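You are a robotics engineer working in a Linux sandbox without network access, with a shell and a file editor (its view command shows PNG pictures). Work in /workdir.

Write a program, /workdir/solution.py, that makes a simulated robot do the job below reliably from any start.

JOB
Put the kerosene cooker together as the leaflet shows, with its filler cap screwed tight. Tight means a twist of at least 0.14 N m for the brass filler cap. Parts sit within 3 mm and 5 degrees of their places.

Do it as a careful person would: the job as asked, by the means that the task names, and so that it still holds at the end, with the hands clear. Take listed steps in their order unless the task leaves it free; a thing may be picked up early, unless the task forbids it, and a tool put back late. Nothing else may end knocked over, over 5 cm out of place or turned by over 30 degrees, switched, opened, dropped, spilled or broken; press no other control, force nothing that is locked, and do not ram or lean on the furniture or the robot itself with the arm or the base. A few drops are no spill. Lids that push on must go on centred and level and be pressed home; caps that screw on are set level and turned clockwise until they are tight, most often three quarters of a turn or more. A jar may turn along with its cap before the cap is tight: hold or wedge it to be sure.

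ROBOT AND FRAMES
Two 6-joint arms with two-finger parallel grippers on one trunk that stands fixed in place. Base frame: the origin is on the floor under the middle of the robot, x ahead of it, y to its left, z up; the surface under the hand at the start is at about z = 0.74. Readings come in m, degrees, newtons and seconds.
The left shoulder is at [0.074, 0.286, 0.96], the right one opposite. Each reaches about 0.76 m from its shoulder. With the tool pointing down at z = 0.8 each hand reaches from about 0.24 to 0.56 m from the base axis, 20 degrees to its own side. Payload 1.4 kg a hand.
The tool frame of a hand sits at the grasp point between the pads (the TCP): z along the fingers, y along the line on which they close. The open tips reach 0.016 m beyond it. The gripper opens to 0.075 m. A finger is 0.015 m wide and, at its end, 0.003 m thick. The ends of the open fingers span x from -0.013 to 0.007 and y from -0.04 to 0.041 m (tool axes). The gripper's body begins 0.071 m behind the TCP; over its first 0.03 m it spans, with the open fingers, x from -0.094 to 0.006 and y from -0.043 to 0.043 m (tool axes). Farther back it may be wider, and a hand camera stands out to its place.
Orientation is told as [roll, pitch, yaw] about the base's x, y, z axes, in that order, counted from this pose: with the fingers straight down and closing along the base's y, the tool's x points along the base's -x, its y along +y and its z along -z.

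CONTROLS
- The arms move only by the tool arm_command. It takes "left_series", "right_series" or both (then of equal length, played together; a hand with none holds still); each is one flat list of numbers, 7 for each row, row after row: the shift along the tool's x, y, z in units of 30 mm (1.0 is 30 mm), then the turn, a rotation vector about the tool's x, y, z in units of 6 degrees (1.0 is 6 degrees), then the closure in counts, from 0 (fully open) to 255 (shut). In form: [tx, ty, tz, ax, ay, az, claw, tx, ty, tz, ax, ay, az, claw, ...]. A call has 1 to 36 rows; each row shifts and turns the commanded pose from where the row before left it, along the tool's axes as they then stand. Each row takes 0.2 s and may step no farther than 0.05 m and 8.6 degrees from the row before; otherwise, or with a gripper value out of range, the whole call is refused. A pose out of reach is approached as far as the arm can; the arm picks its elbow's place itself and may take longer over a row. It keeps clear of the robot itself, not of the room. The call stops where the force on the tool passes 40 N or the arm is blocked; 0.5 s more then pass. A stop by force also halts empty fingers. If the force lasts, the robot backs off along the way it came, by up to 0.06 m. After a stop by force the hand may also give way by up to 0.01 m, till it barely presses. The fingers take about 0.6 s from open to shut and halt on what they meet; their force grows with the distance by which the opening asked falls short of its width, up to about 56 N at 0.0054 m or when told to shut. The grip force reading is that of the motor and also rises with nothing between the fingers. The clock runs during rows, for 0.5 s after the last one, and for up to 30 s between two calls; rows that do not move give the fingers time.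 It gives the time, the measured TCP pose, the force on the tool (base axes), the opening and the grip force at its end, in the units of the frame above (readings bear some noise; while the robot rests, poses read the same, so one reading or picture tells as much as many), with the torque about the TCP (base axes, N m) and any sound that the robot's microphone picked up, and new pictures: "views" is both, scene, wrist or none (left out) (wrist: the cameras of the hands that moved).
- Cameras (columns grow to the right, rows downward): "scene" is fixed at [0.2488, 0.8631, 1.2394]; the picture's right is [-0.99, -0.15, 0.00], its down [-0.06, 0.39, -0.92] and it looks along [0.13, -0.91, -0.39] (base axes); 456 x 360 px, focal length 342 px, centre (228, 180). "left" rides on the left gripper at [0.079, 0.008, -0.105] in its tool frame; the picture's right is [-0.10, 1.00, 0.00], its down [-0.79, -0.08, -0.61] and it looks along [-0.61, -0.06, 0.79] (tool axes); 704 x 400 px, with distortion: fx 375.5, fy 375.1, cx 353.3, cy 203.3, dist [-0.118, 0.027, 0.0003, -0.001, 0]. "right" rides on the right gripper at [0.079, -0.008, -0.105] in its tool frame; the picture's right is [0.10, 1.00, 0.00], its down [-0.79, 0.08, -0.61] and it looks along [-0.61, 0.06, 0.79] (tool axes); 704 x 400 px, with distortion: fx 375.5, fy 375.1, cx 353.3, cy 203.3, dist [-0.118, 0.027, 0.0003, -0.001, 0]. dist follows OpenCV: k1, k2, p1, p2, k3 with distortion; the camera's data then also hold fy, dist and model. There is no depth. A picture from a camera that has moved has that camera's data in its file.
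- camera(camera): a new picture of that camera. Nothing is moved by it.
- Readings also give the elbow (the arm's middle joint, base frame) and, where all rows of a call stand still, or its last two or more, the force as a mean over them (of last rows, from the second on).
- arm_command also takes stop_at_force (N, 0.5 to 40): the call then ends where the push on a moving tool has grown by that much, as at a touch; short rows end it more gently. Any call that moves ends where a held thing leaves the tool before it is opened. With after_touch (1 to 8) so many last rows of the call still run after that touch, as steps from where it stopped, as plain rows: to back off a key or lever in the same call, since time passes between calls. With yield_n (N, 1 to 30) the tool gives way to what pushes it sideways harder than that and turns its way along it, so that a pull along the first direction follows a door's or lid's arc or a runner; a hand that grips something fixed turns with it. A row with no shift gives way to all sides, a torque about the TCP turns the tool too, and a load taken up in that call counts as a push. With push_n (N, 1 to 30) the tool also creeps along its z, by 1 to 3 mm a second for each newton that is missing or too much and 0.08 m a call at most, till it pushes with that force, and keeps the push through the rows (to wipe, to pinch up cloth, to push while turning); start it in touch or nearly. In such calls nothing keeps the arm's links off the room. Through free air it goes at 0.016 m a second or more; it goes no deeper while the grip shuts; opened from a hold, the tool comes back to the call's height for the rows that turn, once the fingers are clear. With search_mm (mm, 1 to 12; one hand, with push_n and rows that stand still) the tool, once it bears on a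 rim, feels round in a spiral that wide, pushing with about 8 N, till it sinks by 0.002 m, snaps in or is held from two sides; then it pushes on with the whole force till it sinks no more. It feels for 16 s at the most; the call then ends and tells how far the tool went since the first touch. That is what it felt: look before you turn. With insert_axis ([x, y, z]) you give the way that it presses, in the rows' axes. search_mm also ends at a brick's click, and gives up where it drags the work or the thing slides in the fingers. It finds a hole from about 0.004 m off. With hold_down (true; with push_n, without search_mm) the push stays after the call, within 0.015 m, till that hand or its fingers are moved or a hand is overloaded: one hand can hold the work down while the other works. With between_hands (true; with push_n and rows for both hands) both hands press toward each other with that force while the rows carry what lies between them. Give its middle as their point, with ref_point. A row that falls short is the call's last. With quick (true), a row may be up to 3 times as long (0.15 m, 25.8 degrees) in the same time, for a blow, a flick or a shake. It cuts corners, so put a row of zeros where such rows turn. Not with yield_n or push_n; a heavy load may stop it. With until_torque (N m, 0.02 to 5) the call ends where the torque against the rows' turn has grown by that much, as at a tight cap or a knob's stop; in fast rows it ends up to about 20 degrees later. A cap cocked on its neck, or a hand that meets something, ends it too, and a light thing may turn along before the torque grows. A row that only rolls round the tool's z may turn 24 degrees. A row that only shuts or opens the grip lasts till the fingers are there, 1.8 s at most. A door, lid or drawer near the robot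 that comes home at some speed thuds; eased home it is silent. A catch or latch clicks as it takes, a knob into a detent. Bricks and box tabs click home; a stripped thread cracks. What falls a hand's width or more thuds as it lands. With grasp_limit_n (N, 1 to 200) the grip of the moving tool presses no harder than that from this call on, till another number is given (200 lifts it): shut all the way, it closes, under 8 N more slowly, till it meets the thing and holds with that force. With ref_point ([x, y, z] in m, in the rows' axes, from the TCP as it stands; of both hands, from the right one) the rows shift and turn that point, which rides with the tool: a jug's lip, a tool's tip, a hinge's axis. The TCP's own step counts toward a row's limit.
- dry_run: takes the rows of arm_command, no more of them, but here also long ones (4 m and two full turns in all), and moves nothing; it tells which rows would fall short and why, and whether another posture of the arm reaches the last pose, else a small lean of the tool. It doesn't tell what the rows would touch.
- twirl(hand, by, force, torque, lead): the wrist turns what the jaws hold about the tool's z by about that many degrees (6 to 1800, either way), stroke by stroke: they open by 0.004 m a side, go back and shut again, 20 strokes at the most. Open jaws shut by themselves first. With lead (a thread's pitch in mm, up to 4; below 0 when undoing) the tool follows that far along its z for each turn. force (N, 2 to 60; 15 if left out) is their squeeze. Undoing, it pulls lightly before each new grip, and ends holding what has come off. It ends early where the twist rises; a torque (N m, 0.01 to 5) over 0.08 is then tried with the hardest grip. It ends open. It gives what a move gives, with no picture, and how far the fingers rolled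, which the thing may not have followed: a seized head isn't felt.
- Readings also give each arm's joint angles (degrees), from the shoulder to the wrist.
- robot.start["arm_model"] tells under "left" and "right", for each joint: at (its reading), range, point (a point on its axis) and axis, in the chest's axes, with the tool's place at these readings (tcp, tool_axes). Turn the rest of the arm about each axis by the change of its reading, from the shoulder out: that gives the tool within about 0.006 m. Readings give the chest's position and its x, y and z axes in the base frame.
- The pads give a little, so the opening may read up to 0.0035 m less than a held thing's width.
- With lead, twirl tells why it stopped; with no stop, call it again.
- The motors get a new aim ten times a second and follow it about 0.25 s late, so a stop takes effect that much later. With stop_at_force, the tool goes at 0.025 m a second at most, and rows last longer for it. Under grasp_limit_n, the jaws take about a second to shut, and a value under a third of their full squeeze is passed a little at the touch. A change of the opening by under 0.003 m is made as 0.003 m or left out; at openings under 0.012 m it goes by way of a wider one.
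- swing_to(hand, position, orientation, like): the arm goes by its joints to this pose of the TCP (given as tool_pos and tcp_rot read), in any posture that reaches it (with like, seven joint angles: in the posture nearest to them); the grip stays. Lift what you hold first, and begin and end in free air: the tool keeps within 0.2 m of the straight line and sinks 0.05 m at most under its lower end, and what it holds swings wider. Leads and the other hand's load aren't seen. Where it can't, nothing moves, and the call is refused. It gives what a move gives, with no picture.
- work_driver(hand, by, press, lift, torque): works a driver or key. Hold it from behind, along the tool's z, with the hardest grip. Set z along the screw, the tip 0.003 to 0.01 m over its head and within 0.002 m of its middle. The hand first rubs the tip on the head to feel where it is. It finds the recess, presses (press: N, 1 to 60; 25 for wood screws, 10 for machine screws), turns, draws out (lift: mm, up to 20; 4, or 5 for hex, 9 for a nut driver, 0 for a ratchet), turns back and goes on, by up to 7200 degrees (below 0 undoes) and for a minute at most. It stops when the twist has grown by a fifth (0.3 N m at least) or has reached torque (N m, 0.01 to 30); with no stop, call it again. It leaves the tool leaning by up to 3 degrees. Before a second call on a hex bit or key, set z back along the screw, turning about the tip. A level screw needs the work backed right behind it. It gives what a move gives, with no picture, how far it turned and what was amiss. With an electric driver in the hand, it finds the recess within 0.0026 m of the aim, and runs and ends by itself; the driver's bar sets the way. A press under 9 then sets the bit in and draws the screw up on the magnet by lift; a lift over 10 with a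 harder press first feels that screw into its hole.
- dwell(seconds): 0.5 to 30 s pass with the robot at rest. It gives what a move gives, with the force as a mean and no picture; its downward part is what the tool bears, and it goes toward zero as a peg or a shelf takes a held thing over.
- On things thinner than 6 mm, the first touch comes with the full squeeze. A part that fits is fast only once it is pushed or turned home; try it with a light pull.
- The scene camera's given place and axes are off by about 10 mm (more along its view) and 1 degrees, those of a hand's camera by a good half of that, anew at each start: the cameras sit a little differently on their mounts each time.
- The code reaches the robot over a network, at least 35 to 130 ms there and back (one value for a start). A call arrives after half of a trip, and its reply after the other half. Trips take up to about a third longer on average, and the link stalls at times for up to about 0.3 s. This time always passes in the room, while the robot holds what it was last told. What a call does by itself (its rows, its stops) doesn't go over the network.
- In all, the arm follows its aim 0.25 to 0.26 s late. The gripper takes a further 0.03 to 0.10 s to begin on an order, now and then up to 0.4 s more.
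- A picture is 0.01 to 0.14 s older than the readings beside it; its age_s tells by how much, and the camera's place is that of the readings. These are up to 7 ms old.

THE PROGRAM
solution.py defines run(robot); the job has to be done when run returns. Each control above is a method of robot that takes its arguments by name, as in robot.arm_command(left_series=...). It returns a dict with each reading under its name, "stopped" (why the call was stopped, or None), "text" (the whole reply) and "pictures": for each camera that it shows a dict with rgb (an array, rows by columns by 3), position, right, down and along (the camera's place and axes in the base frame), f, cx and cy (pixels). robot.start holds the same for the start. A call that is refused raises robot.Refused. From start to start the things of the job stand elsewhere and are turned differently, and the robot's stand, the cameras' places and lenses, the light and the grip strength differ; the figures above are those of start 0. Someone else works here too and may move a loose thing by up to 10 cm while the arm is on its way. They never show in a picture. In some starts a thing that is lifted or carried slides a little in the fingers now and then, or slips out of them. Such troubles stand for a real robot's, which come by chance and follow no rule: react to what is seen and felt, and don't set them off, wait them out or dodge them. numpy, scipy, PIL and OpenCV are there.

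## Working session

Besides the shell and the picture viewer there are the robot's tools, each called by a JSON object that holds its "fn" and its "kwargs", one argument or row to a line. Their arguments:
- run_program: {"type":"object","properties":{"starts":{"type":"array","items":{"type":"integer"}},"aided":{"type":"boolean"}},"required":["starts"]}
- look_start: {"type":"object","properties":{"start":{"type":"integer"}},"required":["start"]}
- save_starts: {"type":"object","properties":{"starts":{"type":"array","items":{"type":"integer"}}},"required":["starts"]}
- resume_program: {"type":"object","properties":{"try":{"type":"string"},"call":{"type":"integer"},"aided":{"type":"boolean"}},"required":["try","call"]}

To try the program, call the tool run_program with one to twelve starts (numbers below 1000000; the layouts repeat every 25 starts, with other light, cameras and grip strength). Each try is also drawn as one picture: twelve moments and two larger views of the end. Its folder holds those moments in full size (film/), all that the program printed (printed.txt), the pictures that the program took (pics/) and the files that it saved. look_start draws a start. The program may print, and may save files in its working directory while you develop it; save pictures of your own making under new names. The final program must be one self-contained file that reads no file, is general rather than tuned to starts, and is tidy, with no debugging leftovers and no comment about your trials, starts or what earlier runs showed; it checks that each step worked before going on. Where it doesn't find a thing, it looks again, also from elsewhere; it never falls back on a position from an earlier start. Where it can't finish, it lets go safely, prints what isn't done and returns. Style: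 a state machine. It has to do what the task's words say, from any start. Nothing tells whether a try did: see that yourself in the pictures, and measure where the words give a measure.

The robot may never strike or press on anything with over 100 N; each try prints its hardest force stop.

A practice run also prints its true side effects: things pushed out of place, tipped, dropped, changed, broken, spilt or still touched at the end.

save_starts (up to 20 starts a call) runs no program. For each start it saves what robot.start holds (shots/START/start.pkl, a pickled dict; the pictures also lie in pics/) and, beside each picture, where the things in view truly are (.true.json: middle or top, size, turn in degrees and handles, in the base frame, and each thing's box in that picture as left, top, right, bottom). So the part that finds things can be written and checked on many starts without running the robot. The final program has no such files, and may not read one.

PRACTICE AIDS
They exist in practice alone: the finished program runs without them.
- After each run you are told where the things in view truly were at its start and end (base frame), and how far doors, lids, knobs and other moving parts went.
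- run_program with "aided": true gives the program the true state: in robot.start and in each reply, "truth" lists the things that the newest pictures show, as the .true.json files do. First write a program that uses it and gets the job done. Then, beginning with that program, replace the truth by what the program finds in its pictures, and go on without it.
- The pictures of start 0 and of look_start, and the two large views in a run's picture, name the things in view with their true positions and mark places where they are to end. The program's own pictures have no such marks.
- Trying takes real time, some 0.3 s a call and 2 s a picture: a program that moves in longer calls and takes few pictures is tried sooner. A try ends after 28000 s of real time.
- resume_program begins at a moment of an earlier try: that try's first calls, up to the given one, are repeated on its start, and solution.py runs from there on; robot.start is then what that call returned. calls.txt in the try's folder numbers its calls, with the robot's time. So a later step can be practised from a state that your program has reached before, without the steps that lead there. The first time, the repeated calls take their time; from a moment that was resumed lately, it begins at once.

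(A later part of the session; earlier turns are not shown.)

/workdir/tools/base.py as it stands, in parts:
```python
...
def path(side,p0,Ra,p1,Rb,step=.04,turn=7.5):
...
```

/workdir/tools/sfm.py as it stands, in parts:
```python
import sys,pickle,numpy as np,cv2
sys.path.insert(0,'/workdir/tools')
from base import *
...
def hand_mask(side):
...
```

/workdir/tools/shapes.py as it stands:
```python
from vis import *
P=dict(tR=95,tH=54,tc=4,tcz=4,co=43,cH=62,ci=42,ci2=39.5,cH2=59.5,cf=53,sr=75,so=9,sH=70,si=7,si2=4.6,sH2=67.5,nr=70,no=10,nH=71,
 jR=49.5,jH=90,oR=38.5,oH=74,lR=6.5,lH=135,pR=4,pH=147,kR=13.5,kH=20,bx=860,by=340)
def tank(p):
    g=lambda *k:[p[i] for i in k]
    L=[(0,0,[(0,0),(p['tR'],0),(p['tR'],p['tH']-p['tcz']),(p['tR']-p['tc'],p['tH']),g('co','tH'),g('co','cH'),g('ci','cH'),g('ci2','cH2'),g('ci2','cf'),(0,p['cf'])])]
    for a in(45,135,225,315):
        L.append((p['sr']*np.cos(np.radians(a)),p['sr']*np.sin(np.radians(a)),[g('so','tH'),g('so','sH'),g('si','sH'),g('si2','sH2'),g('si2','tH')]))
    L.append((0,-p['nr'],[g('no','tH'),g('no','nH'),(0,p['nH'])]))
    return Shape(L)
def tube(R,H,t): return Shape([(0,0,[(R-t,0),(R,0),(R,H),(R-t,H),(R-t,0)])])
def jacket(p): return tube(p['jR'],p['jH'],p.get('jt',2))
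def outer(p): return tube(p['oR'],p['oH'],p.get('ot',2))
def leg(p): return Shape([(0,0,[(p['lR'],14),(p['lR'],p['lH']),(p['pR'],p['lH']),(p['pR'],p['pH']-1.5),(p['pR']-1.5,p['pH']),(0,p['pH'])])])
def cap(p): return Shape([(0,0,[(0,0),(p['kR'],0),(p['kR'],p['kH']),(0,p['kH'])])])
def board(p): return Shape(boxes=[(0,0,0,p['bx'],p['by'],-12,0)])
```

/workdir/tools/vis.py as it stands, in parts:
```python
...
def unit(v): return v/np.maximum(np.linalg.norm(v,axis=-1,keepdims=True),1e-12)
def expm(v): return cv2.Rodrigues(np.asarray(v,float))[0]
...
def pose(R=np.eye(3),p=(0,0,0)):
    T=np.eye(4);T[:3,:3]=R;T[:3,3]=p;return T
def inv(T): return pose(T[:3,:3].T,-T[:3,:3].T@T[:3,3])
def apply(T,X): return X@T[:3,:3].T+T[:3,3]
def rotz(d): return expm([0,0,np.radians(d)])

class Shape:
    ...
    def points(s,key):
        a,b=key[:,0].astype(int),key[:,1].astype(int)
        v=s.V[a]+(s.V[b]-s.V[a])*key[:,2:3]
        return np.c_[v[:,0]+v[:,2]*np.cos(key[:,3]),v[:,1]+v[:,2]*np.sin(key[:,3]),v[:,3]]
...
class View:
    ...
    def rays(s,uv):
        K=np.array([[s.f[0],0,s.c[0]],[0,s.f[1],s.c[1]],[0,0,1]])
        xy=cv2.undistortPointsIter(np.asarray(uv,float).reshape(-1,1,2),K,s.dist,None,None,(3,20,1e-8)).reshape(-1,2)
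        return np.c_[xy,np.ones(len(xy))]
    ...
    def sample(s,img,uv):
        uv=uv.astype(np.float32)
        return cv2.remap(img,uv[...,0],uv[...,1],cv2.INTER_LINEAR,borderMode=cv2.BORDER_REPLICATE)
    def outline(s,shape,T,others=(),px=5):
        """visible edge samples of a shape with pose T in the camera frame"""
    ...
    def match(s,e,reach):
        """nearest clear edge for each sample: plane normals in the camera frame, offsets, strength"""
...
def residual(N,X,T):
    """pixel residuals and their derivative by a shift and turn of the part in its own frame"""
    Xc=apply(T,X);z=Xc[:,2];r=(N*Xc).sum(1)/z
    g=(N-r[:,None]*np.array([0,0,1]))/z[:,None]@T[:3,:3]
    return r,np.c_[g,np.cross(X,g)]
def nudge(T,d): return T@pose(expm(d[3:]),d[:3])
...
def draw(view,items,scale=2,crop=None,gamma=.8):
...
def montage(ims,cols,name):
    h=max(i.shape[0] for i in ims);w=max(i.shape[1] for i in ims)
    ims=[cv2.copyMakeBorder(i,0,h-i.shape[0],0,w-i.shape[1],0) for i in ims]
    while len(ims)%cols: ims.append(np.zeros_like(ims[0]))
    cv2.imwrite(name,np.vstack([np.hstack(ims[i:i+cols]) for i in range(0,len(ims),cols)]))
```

View /workdir/v/a.png

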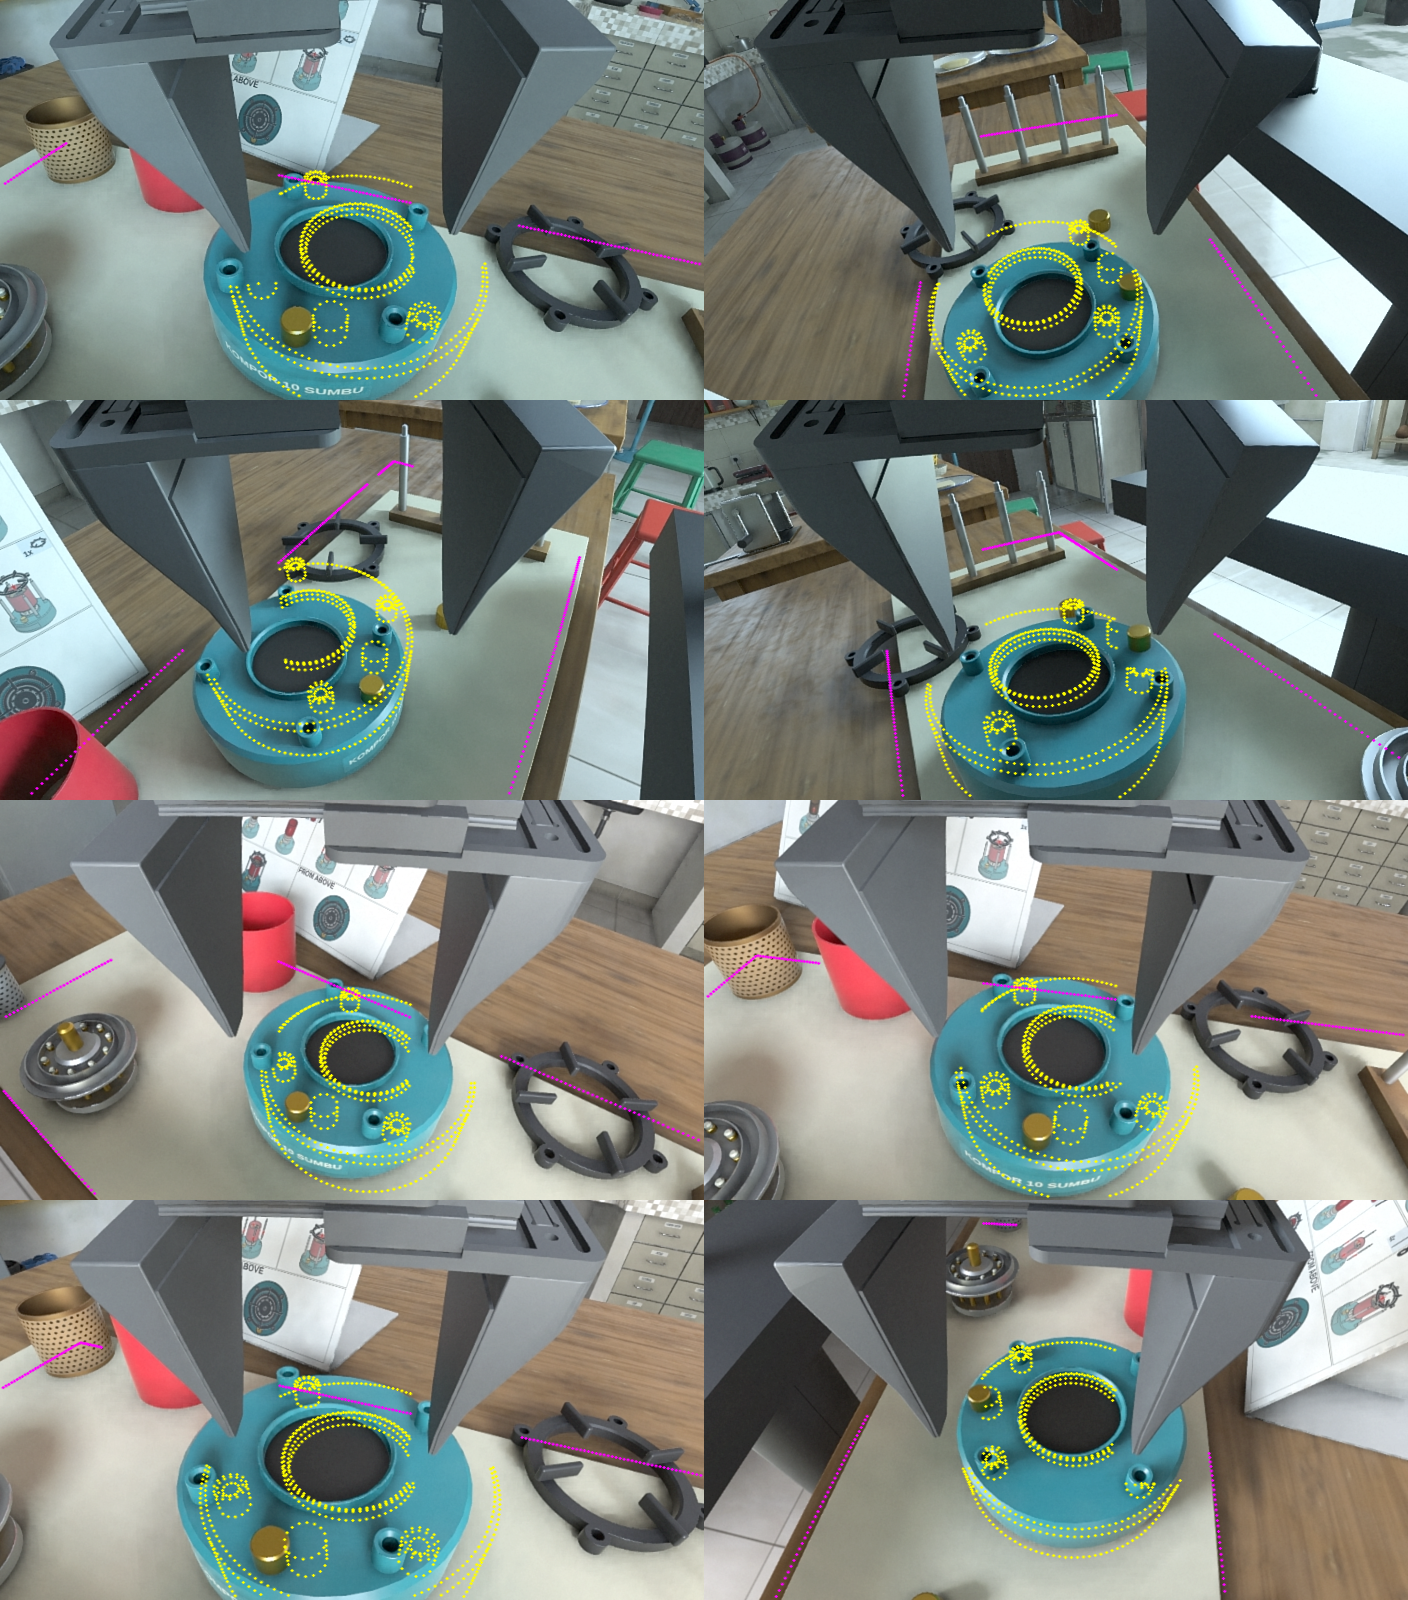

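```bash
cd /workdir; cat >> tools/vis.py <<'EOF'
BINS=12
def support(view,blur):
    """per edge direction: how much a clear edge of that direction lies near each pixel"""
    if not hasattr(view,'ridge'):
        gx,gy=cv2.Scharr(view.img,-1,1,0)/32,cv2.Scharr(view.img,-1,0,1)/32
        a,b,c=(gx*gx).sum(2),(gx*gy).sum(2),(gy*gy).sum(2)
        mag=np.sqrt((a+c)/2+np.sqrt(((a-c)/2)**2+b*b));ang=.5*np.arctan2(2*b,a-c)
        yy,xx=np.mgrid[:view.h,:view.w].astype(np.float32);n=np.dstack([np.cos(ang),np.sin(ang)]);g=np.dstack([xx,yy])
        top=(mag>=view.sample(mag,g+n))&(mag>view.sample(mag,g-n))&view.free
        view.ridge=(top*np.clip((mag-.02)/.06,0,1)).astype(np.float32);view.ang=ang;view.maps={}
    if blur not in view.maps:
        M=[]
        for k in range(BINS):
            e=view.ridge*np.maximum(np.cos(2*(view.ang-k*np.pi/BINS)),0)**4
            e=np.minimum(cv2.GaussianBlur(e.astype(np.float32),(0,0),blur)*blur*2.5,1)
            M.append((e-cv2.blur(e,(31,31)))*view.free)
        view.maps[blur]=np.array(M)
    return view.maps[blur]
def bins(t): return np.round(np.arctan2(t[...,0],-t[...,1])/np.pi*BINS).astype(int)%BINS
def slide(view,e,reach,blur):
    M=np.pad(support(view,blur),((0,0),(reach,reach),(reach,reach)))
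    S=np.zeros((2*reach+1,)*2,np.float32)
    for (u,v),b in zip(np.round(e['uv']).astype(int),bins(e['t'])): S+=M[b,v:v+2*reach+1,u:u+2*reach+1]
    j=np.unravel_index(S.argmax(),S.shape)
    return np.array([j[1],j[0]])-reach,S.max()
def swing(view,uv,d):
    a,b=unit(view.rays([uv,uv+d]));return pose(expm(np.cross(a,b)))
EOF
cat > tools/off.py <<'EOF'
import sys,pickle,json;sys.path.insert(0,'/workdir/tools')
from shapes import *
import shapes
from sfm import hand_mask
np.set_printoptions(precision=3,suppress=True,linewidth=200)
NAMES={'tank':'tank','burner':'burner','inner':'inner','outer':'outer','jacket':'jacket','leg':'leg','support':'support','cap':'cap','board':'board'}
def scene(start):
    out={}
    for c in['scene','left','right']:
        for t in json.load(open(f'/workdir/shots/{start}/pics/000_{c}.true.json'))['things']:
            n=[k for k in NAMES if k in t['name'].split()]
            if not n: continue
            n=n[0];z=.752 if n=='board' else t['foot_top_z'][0]
            out[(n,tuple(t['centre']))]=(n,pose(rotz(t['yaw']),[*t['centre'][:2],z]))
    return list(out.values())
def fit_cam(v,C,items,occl,reaches,prior=None):
    for reach in reaches:
        M=[]
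        rel=[(sh,inv(C)@T) for sh,T in items];oc=rel+[(sh,inv(C)@T) for sh,T in occl]
        for (sh,T),(_,Tc) in zip(items,rel):
            e=v.outline(sh,Tc,[o for o in oc if o[1] is not Tc]);N,off,w=v.match(e,reach);M.append((N,apply(T,e['X']),w))
        N,X,w=[np.concatenate([m[i] for m in M]) for i in range(3)]
        W=inv(C)
        for it in range(4):
            r,J=residual(N,X,W);ww=w/(1+(r/(.25*reach))**2)
            W=nudge(W,-np.linalg.solve(J.T@(J*ww[:,None])+np.diag([1e4]*3+[1e3]*3),J.T@(ww*r)))
        C=inv(W)
    return C,(w*(abs(r)<1)).sum()/max(len(r),1)
def coarse(v,C,sh,T,reach=70):
    best=None
    for sc in(.94,.97,1,1.03,1.06):
        Tc=inv(C)@T;Tc[:3,3]*=sc
        e=v.outline(sh,Tc)
        if len(e['uv'])<20: continue
        d,s=slide(v,e,reach,2.)
        if best is None or s>best[0]: best=(s,swing(v,e['uv'].mean(0),d)@Tc)
    return C if best is None else T@inv(best[1])
def build(p): return {n:getattr(shapes,n)(p) for n in NAMES if hasattr(shapes,n)}
def joint(V,Cs,S,p,free,use,reach,move=()):
    """one Gauss-Newton step on cameras, shape parameters and part places. V[i]=(view,start key)"""
    B=build(p);Bd={}
    for k in free: Bd[k]=build({**p,k:p[k]+.01})
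    idx={};n=len(free)
    for key in S:
        for j,(nm,T) in enumerate(S[key]):
            if nm in move: idx[key,j]=n;n+=3
    H=np.eye(n)*.05;g=np.zeros(n);back=[];res={}
    for i in idx.values(): H[i:i+3,i:i+3]=np.diag([1e5,1e5,1e2])
    for (v,key),C in zip(V,Cs):
        rel=[(B[nm],inv(C)@T) if nm in B else None for nm,T in S[key]]
        A=[];Jc=[];R=[];W=[]
        for j,(nm,T) in enumerate(S[key]):
            if nm not in use: continue
            e=v.outline(*rel[j],[o for o in rel if o is not None and o is not rel[j]],px=4)
            if not len(e['X']): continue
            N,off,w=v.match(e,reach);r,J=residual(N,e['X'],rel[j][1]);_,Jw=residual(N,apply(T,e['X']),inv(C))
            a=np.zeros((len(r),n))
            for c,k in enumerate(free):
                if not np.array_equal(Bd[k][nm].V,B[nm].V): a[:,c]=(J[:,:3]*(Bd[k][nm].points(e['key'])-e['X'])).sum(1)/.01
            if (key,j) in idx: a[:,idx[key,j]:idx[key,j]+3]=J[:,[0,1,5]]
            A.append(a);Jc.append(Jw);R.append(r);W.append(w/(1+(r/(.25*reach))**2))
            res.setdefault(nm,[]).append(np.c_[e['key'][:,:2],r,w])
        A,Jc,R,W=map(np.concatenate,(A,Jc,R,W))
        Hi=np.linalg.inv(Jc.T@(Jc*W[:,None])+np.diag([1e4]*3+[1e3]*3));Q=A.T@(Jc*W[:,None]);gc=Jc.T@(W*R)
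        H+=A.T@(A*W[:,None])-Q@Hi@Q.T;g+=A.T@(W*R)-Q@Hi@gc;back.append((Hi,Q,gc))
    d=-np.linalg.solve(H,g)
    for i,(Hi,Q,gc) in enumerate(back): Cs[i]=inv(nudge(inv(Cs[i]),-Hi@(gc+Q.T@d)))
    for c,k in enumerate(free): p[k]+=d[c]
    for (key,j),i in idx.items(): S[key][j]=(S[key][j][0],nudge(S[key][j][1],np.array([d[i],d[i+1],0,0,0,d[i+2]])))
    return {k:np.vstack(r) for k,r in res.items()}
def show(V,Cs,S,p,sel,name,scale=1,cols=2,only=None,crop=None,px=5):
    B=build(p);ims=[]
    for i in sel:
        v,key=V[i];rel=[(B[nm],inv(Cs[i])@T,nm) for nm,T in S[key] if nm in B];it=[]
        for o in rel:
            if only and o[2] not in only: continue
            e=v.outline(o[0],o[1],[q[:2] for q in rel if q is not o],px=px);N,off,w=v.match(e,3)
            ok=(w>0)&(abs(off)<1);it+=[(e['uv'][ok],(0,255,0)),(e['uv'][~ok],(255,0,255))]
        im=draw(v,it,scale,crop);cv2.putText(im,str(i),(3,15),0,.5,(0,255,255),1);ims.append(im)
    montage(ims,cols,name)
EOF
cat > tools/t2.py <<'EOF'
from off import *
V=[];Cs=[];S={};LL=[]
for st in(0,5,7):
    L=pickle.load(open(f'runs/005_start{st}/log.pkl','rb'));S[st]=scene(st);B=build(P)
    Tt=[T for n,T in S[st] if n=='tank'][0]
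    for i,l in enumerate(L):
        if l['tag']=='step': continue
        v=View(l['pic'],hand_mask(l['side']))
        C=coarse(v,v.read,B['tank'],Tt)
        C,q=fit_cam(v,C,[(B['tank'],Tt)],[],[8,8,6,4,3])
        del v.maps,v.ridge,v.ang
        V.append((v,st));Cs.append(C);LL.append((st,i));print(round(q,2),end=' ')
p=dict(P)
free='tH tc tcz co cH ci ci2 cH2 cf sr so sH si si2 sH2 nr no nH'.split()
for reach in(6,5,4,4,3,3,3,2,2,2):
    joint(V,Cs,S,p,free,['tank'],reach);print({k:round(float(p[k]),1) for k in free})
pickle.dump((Cs,S,p,LL),open('d/fit1.pkl','wb'))
show(V,Cs,S,p,[0,1,26,27,55,80,110,135],'v/a.png')
EOF
time python3 tools/t2.py
```

```text
Traceback (most recent call last):
  File "/workdir/tools/t2.py", line 4, in <module>
    L=pickle.load(open(f'runs/005_start{st}/log.pkl','rb'));S[st]=scene(st);B=build(P)
                                                                              ~~~~~^^^
  File "/workdir/tools/off.py", line 38, in build
    def build(p): return {n:getattr(shapes,n)(p) for n in NAMES if hasattr(shapes,n)}
                            ~~~~~~~~~~~~~~~~~^^^
TypeError: support() missing 1 required positional argument: 'blur'

real	0m0.643s
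user	0m0.610s
sys	0m0.116s
```

View /workdir/v/a.png

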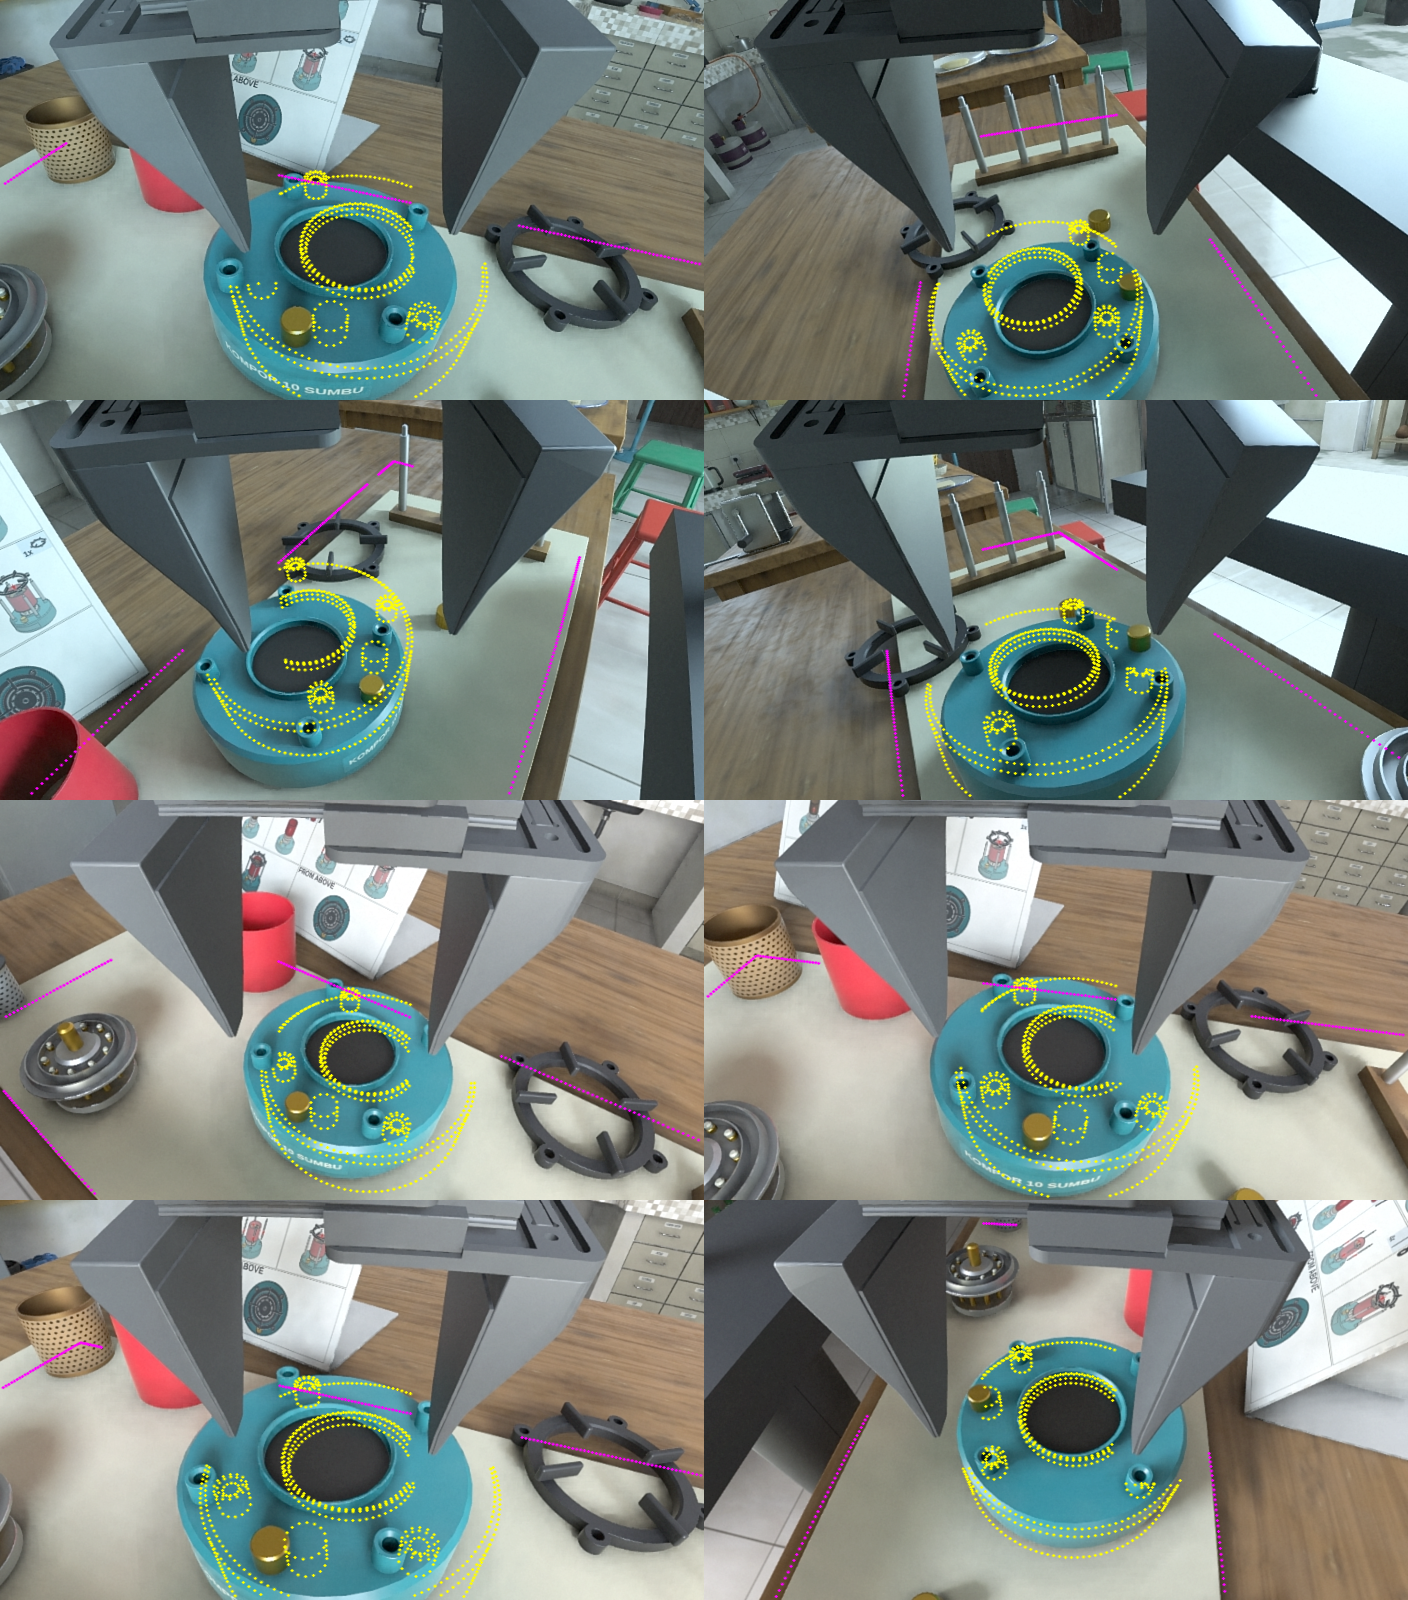

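```bash
cd /workdir; sed -i 's/def support(view/def edge_maps(view/; s/np.pad(support(/np.pad(edge_maps(/' tools/vis.py; export OMP_NUM_THREADS=1; time python3 tools/t2.py
```

```text
0.59 0.5 0.59 0.53 0.52 0.36 0.66 0.59 0.46 0.64 0.37 0.58 0.69 0.57 0.61 0.6 0.6 0.49 0.57 0.74 0.54 0.57 0.64 0.63 0.51 0.63 0.54 0.57 0.54 0.57 0.41 0.44 0.55 0.54 0.57 0.51 0.49 0.52 0.53 0.58 0.45 0.51 0.47 0.52 0.57 0.5 0.5 0.47 0.52 0.51 0.53 0.48 0.59 0.58 0.62 0.57 0.59 0.59 0.53 0.63 0.6 0.7 0.62 0.58 0.61 0.52 0.52 0.53 0.59 0.64 0.63 0.58 0.63 0.58 0.58 0.61 0.51 0.46 0.58 0.52 0.49 0.55 0.48 0.53 0.47 0.54 0.52 0.55 0.5 0.58 0.51 0.45 0.52 0.57 0.53 0.53 0.5 0.54 0.59 0.55 0.54 0.53 0.54 0.52 0.57 0.57 0.62 0.56 0.59 0.56 0.53 0.54 0.53 0.59 0.68 0.58 0.65 0.41 0.46 0.52 0.54 0.62 0.6 0.48 0.53 0.59 0.58 0.6 0.6 0.56 0.49 0.58 0.58 0.55 0.51 0.55 0.51 0.51 0.54 0.57 0.54 0.51 0.52 0.58 0.53 0.56 0.43 0.5 0.52 0.51 0.42 0.53 0.53 0.52 0.56 0.49 {'tH': 52.3, 'tc': 4.0, 'tcz': 4.1, 'co': 43.0, 'cH': 60.8, 'ci': 42.0, 'ci2': 40.2, 'cH2': 58.9, 'cf': 52.0, 'sr': 76.0, 'so': 8.4, 'sH': 68.6, 'si': 6.8, 'si2': 4.7, 'sH2': 66.0, 'nr': 70.8, 'no': 9.9, 'nH': 69.3}
{'tH': 51.2, 'tc': 4.0, 'tcz': 4.1, 'co': 43.0, 'cH': 60.0, 'ci': 42.1, 'ci2': 40.5, 'cH2': 58.1, 'cf': 51.1, 'sr': 76.6, 'so': 8.1, 'sH': 67.7, 'si': 6.7, 'si2': 4.7, 'sH2': 64.8, 'nr': 71.3, 'no': 9.8, 'nH': 67.9}
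{'tH': 50.6, 'tc': 4.0, 'tcz': 4.1, 'co': 43.1, 'cH': 59.6, 'ci': 42.2, 'ci2': 40.6, 'cH2': 57.5, 'cf': 50.5, 'sr': 77.0, 'so': 7.9, 'sH': 67.1, 'si': 6.8, 'si2': 4.6, 'sH2': 64.1, 'nr': 71.8, 'no': 9.7, 'nH': 66.9}
{'tH': 50.3, 'tc': 4.0, 'tcz': 4.1, 'co': 43.1, 'cH': 59.5, 'ci': 42.3, 'ci2': 40.6, 'cH2': 57.3, 'cf': 50.3, 'sr': 77.3, 'so': 7.9, 'sH': 66.9, 'si': 6.8, 'si2': 4.4, 'sH2': 63.9, 'nr': 72.4, 'no': 9.7, 'nH': 66.3}
{'tH': 50.2, 'tc': 4.0, 'tcz': 4.1, 'co': 43.2, 'cH': 59.5, 'ci': 42.5, 'ci2': 40.6, 'cH2': 57.2, 'cf': 50.2, 'sr': 77.5, 'so': 8.0, 'sH': 66.8, 'si': 6.7, 'si2': 4.3, 'sH2': 63.8, 'nr': 72.8, 'no': 9.6, 'nH': 66.0}
{'tH': 50.2, 'tc': 4.0, 'tcz': 4.2, 'co': 43.2, 'cH': 59.5, 'ci': 42.6, 'ci2': 40.6, 'cH2': 57.1, 'cf': 50.1, 'sr': 77.7, 'so': 8.0, 'sH': 66.7, 'si': 6.6, 'si2': 4.1, 'sH2': 63.9, 'nr': 73.2, 'no': 9.6, 'nH': 65.7}
{'tH': 50.1, 'tc': 4.0, 'tcz': 4.2, 'co': 43.1, 'cH': 59.5, 'ci': 42.7, 'ci2': 40.6, 'cH2': 57.1, 'cf': 50.1, 'sr': 77.8, 'so': 8.1, 'sH': 66.6, 'si': 6.4, 'si2': 4.1, 'sH2': 64.0, 'nr': 73.7, 'no': 9.5, 'nH': 65.6}
{'tH': 50.1, 'tc': 4.0, 'tcz': 4.2, 'co': 43.1, 'cH': 59.5, 'ci': 42.7, 'ci2': 40.6, 'cH2': 57.1, 'cf': 50.1, 'sr': 77.9, 'so': 8.2, 'sH': 66.5, 'si': 6.3, 'si2': 4.0, 'sH2': 64.0, 'nr': 74.0, 'no': 9.5, 'nH': 65.5}
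{'tH': 50.1, 'tc': 4.0, 'tcz': 4.2, 'co': 43.1, 'cH': 59.5, 'ci': 42.7, 'ci2': 40.6, 'cH2': 57.1, 'cf': 50.1, 'sr': 78.0, 'so': 8.3, 'sH': 66.4, 'si': 6.2, 'si2': 4.0, 'sH2': 64.0, 'nr': 74.4, 'no': 9.4, 'nH': 65.5}
{'tH': 50.1, 'tc': 4.0, 'tcz': 4.2, 'co': 43.1, 'cH': 59.5, 'ci': 42.7, 'ci2': 40.6, 'cH2': 57.1, 'cf': 50.0, 'sr': 78.0, 'so': 8.3, 'sH': 66.4, 'si': 6.2, 'si2': 4.0, 'sH2': 64.0, 'nr': 74.9, 'no': 9.3, 'nH': 65.5}
real	0m39.436s
user	0m37.140s
sys	0m2.294s
```

View /workdir/v/a.png

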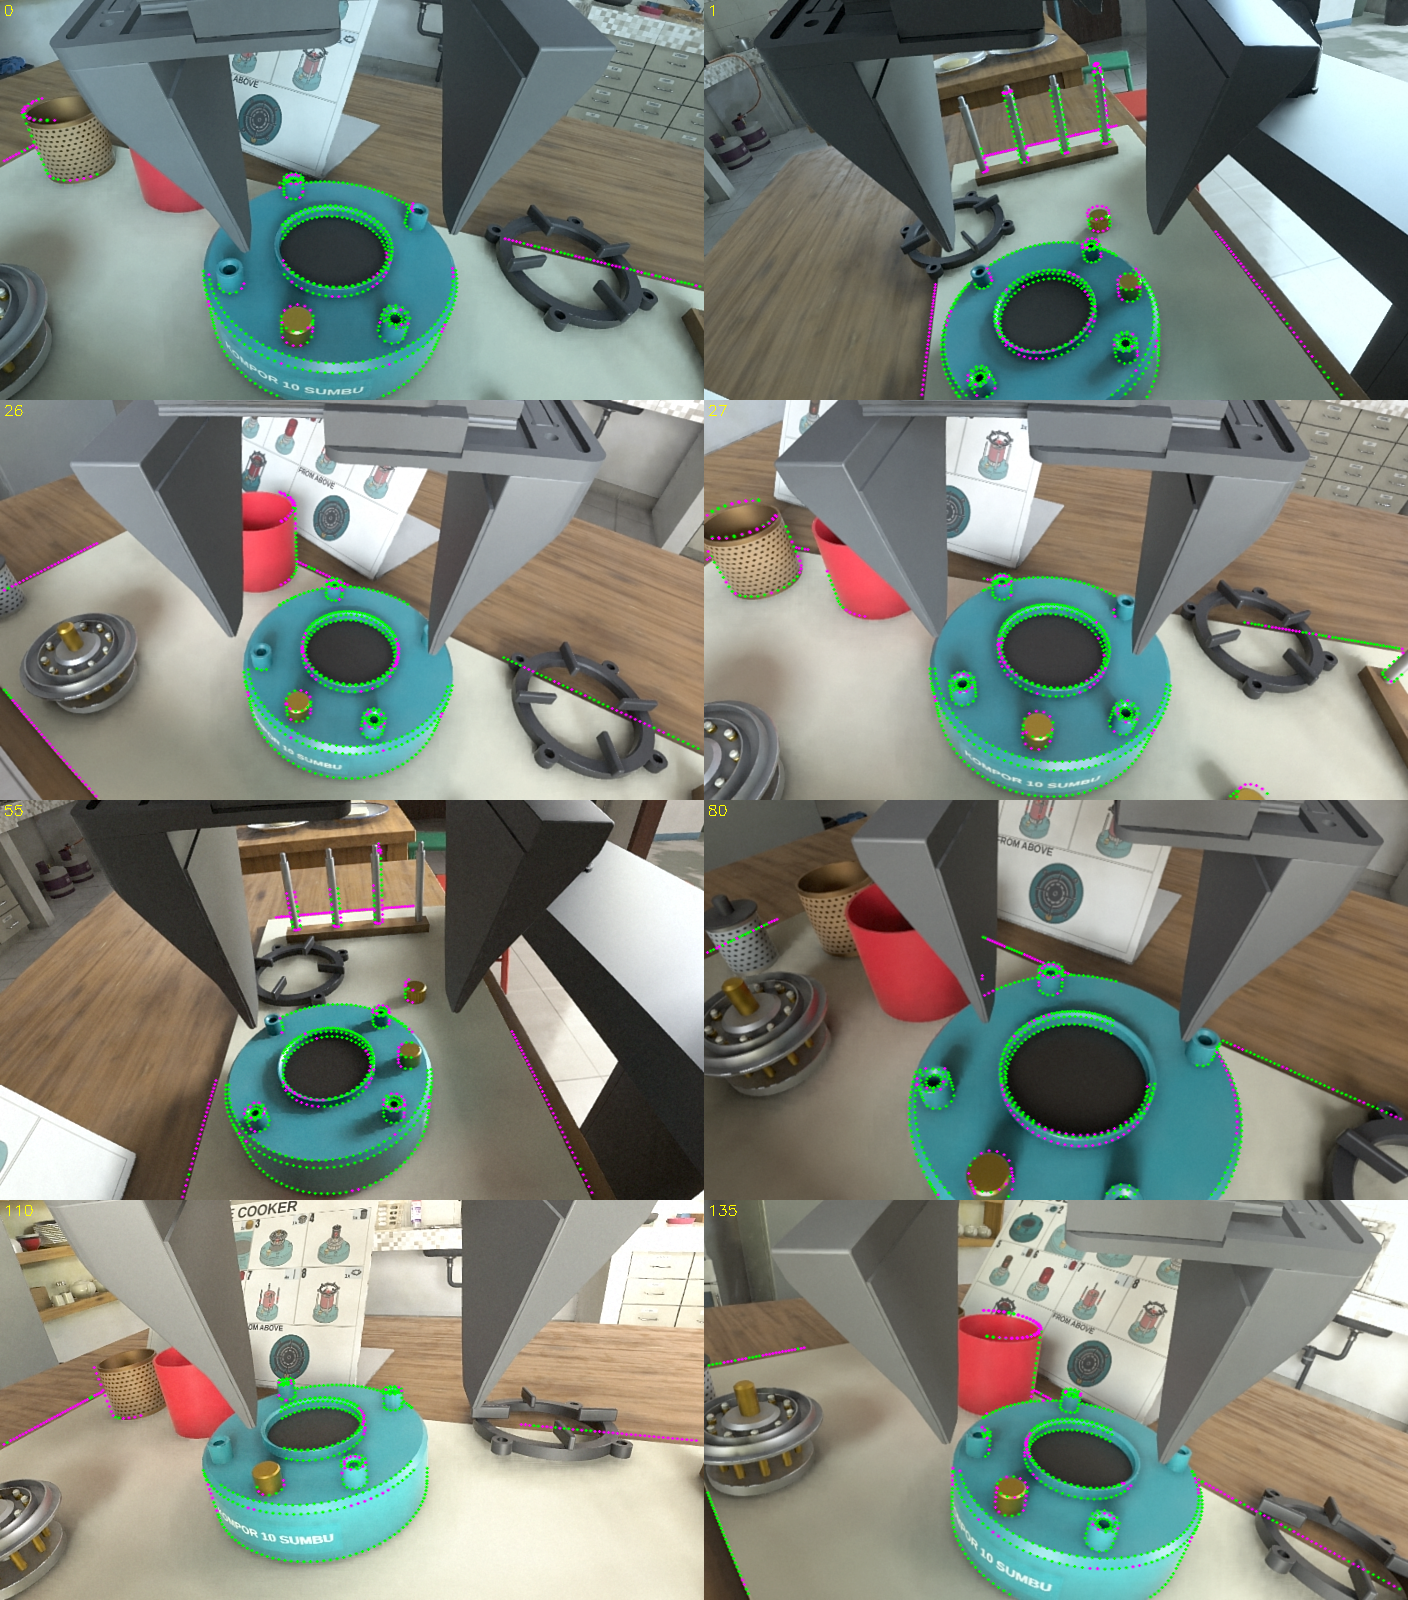

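```bash
cd /workdir; python3 - <<'EOF'
import cv2,numpy as np,pickle,sys
sys.path.insert(0,'tools')
from vis import montage
def crop(im,x0,y0,w,h,s):
    if isinstance(im,str): im=cv2.imread(im)
    else: im=im[...,::-1]
    im=im[::-1,::-1][y0:y0+h,x0:x0+w]
    im=(255*(im/255.)**.7).astype(np.uint8)
    return cv2.resize(im,None,fx=s,fy=s,interpolation=cv2.INTER_CUBIC)
L=pickle.load(open('runs/005_start7/log.pkl','rb'));L5=pickle.load(open('runs/005_start5/log.pkl','rb'))
montage([crop('d/s0/03.png',215,215,230,185,3),crop('d/s0/04.png',210,215,230,185,3),crop(L[31]['pic']['rgb'],0,160,172,138,4),crop(L5[28]['pic']['rgb'],0,160,172,138,4),
crop('d/s0/12.png',260,262,172,138,4),crop('d/s0/40.png',255,220,230,180,3),crop('d/s0/30.png',270,180,172,138,4),crop('d/s0/53.png',530,262,172,138,4)],2,'v/a.png')
EOF
```

```text
(no output)
```

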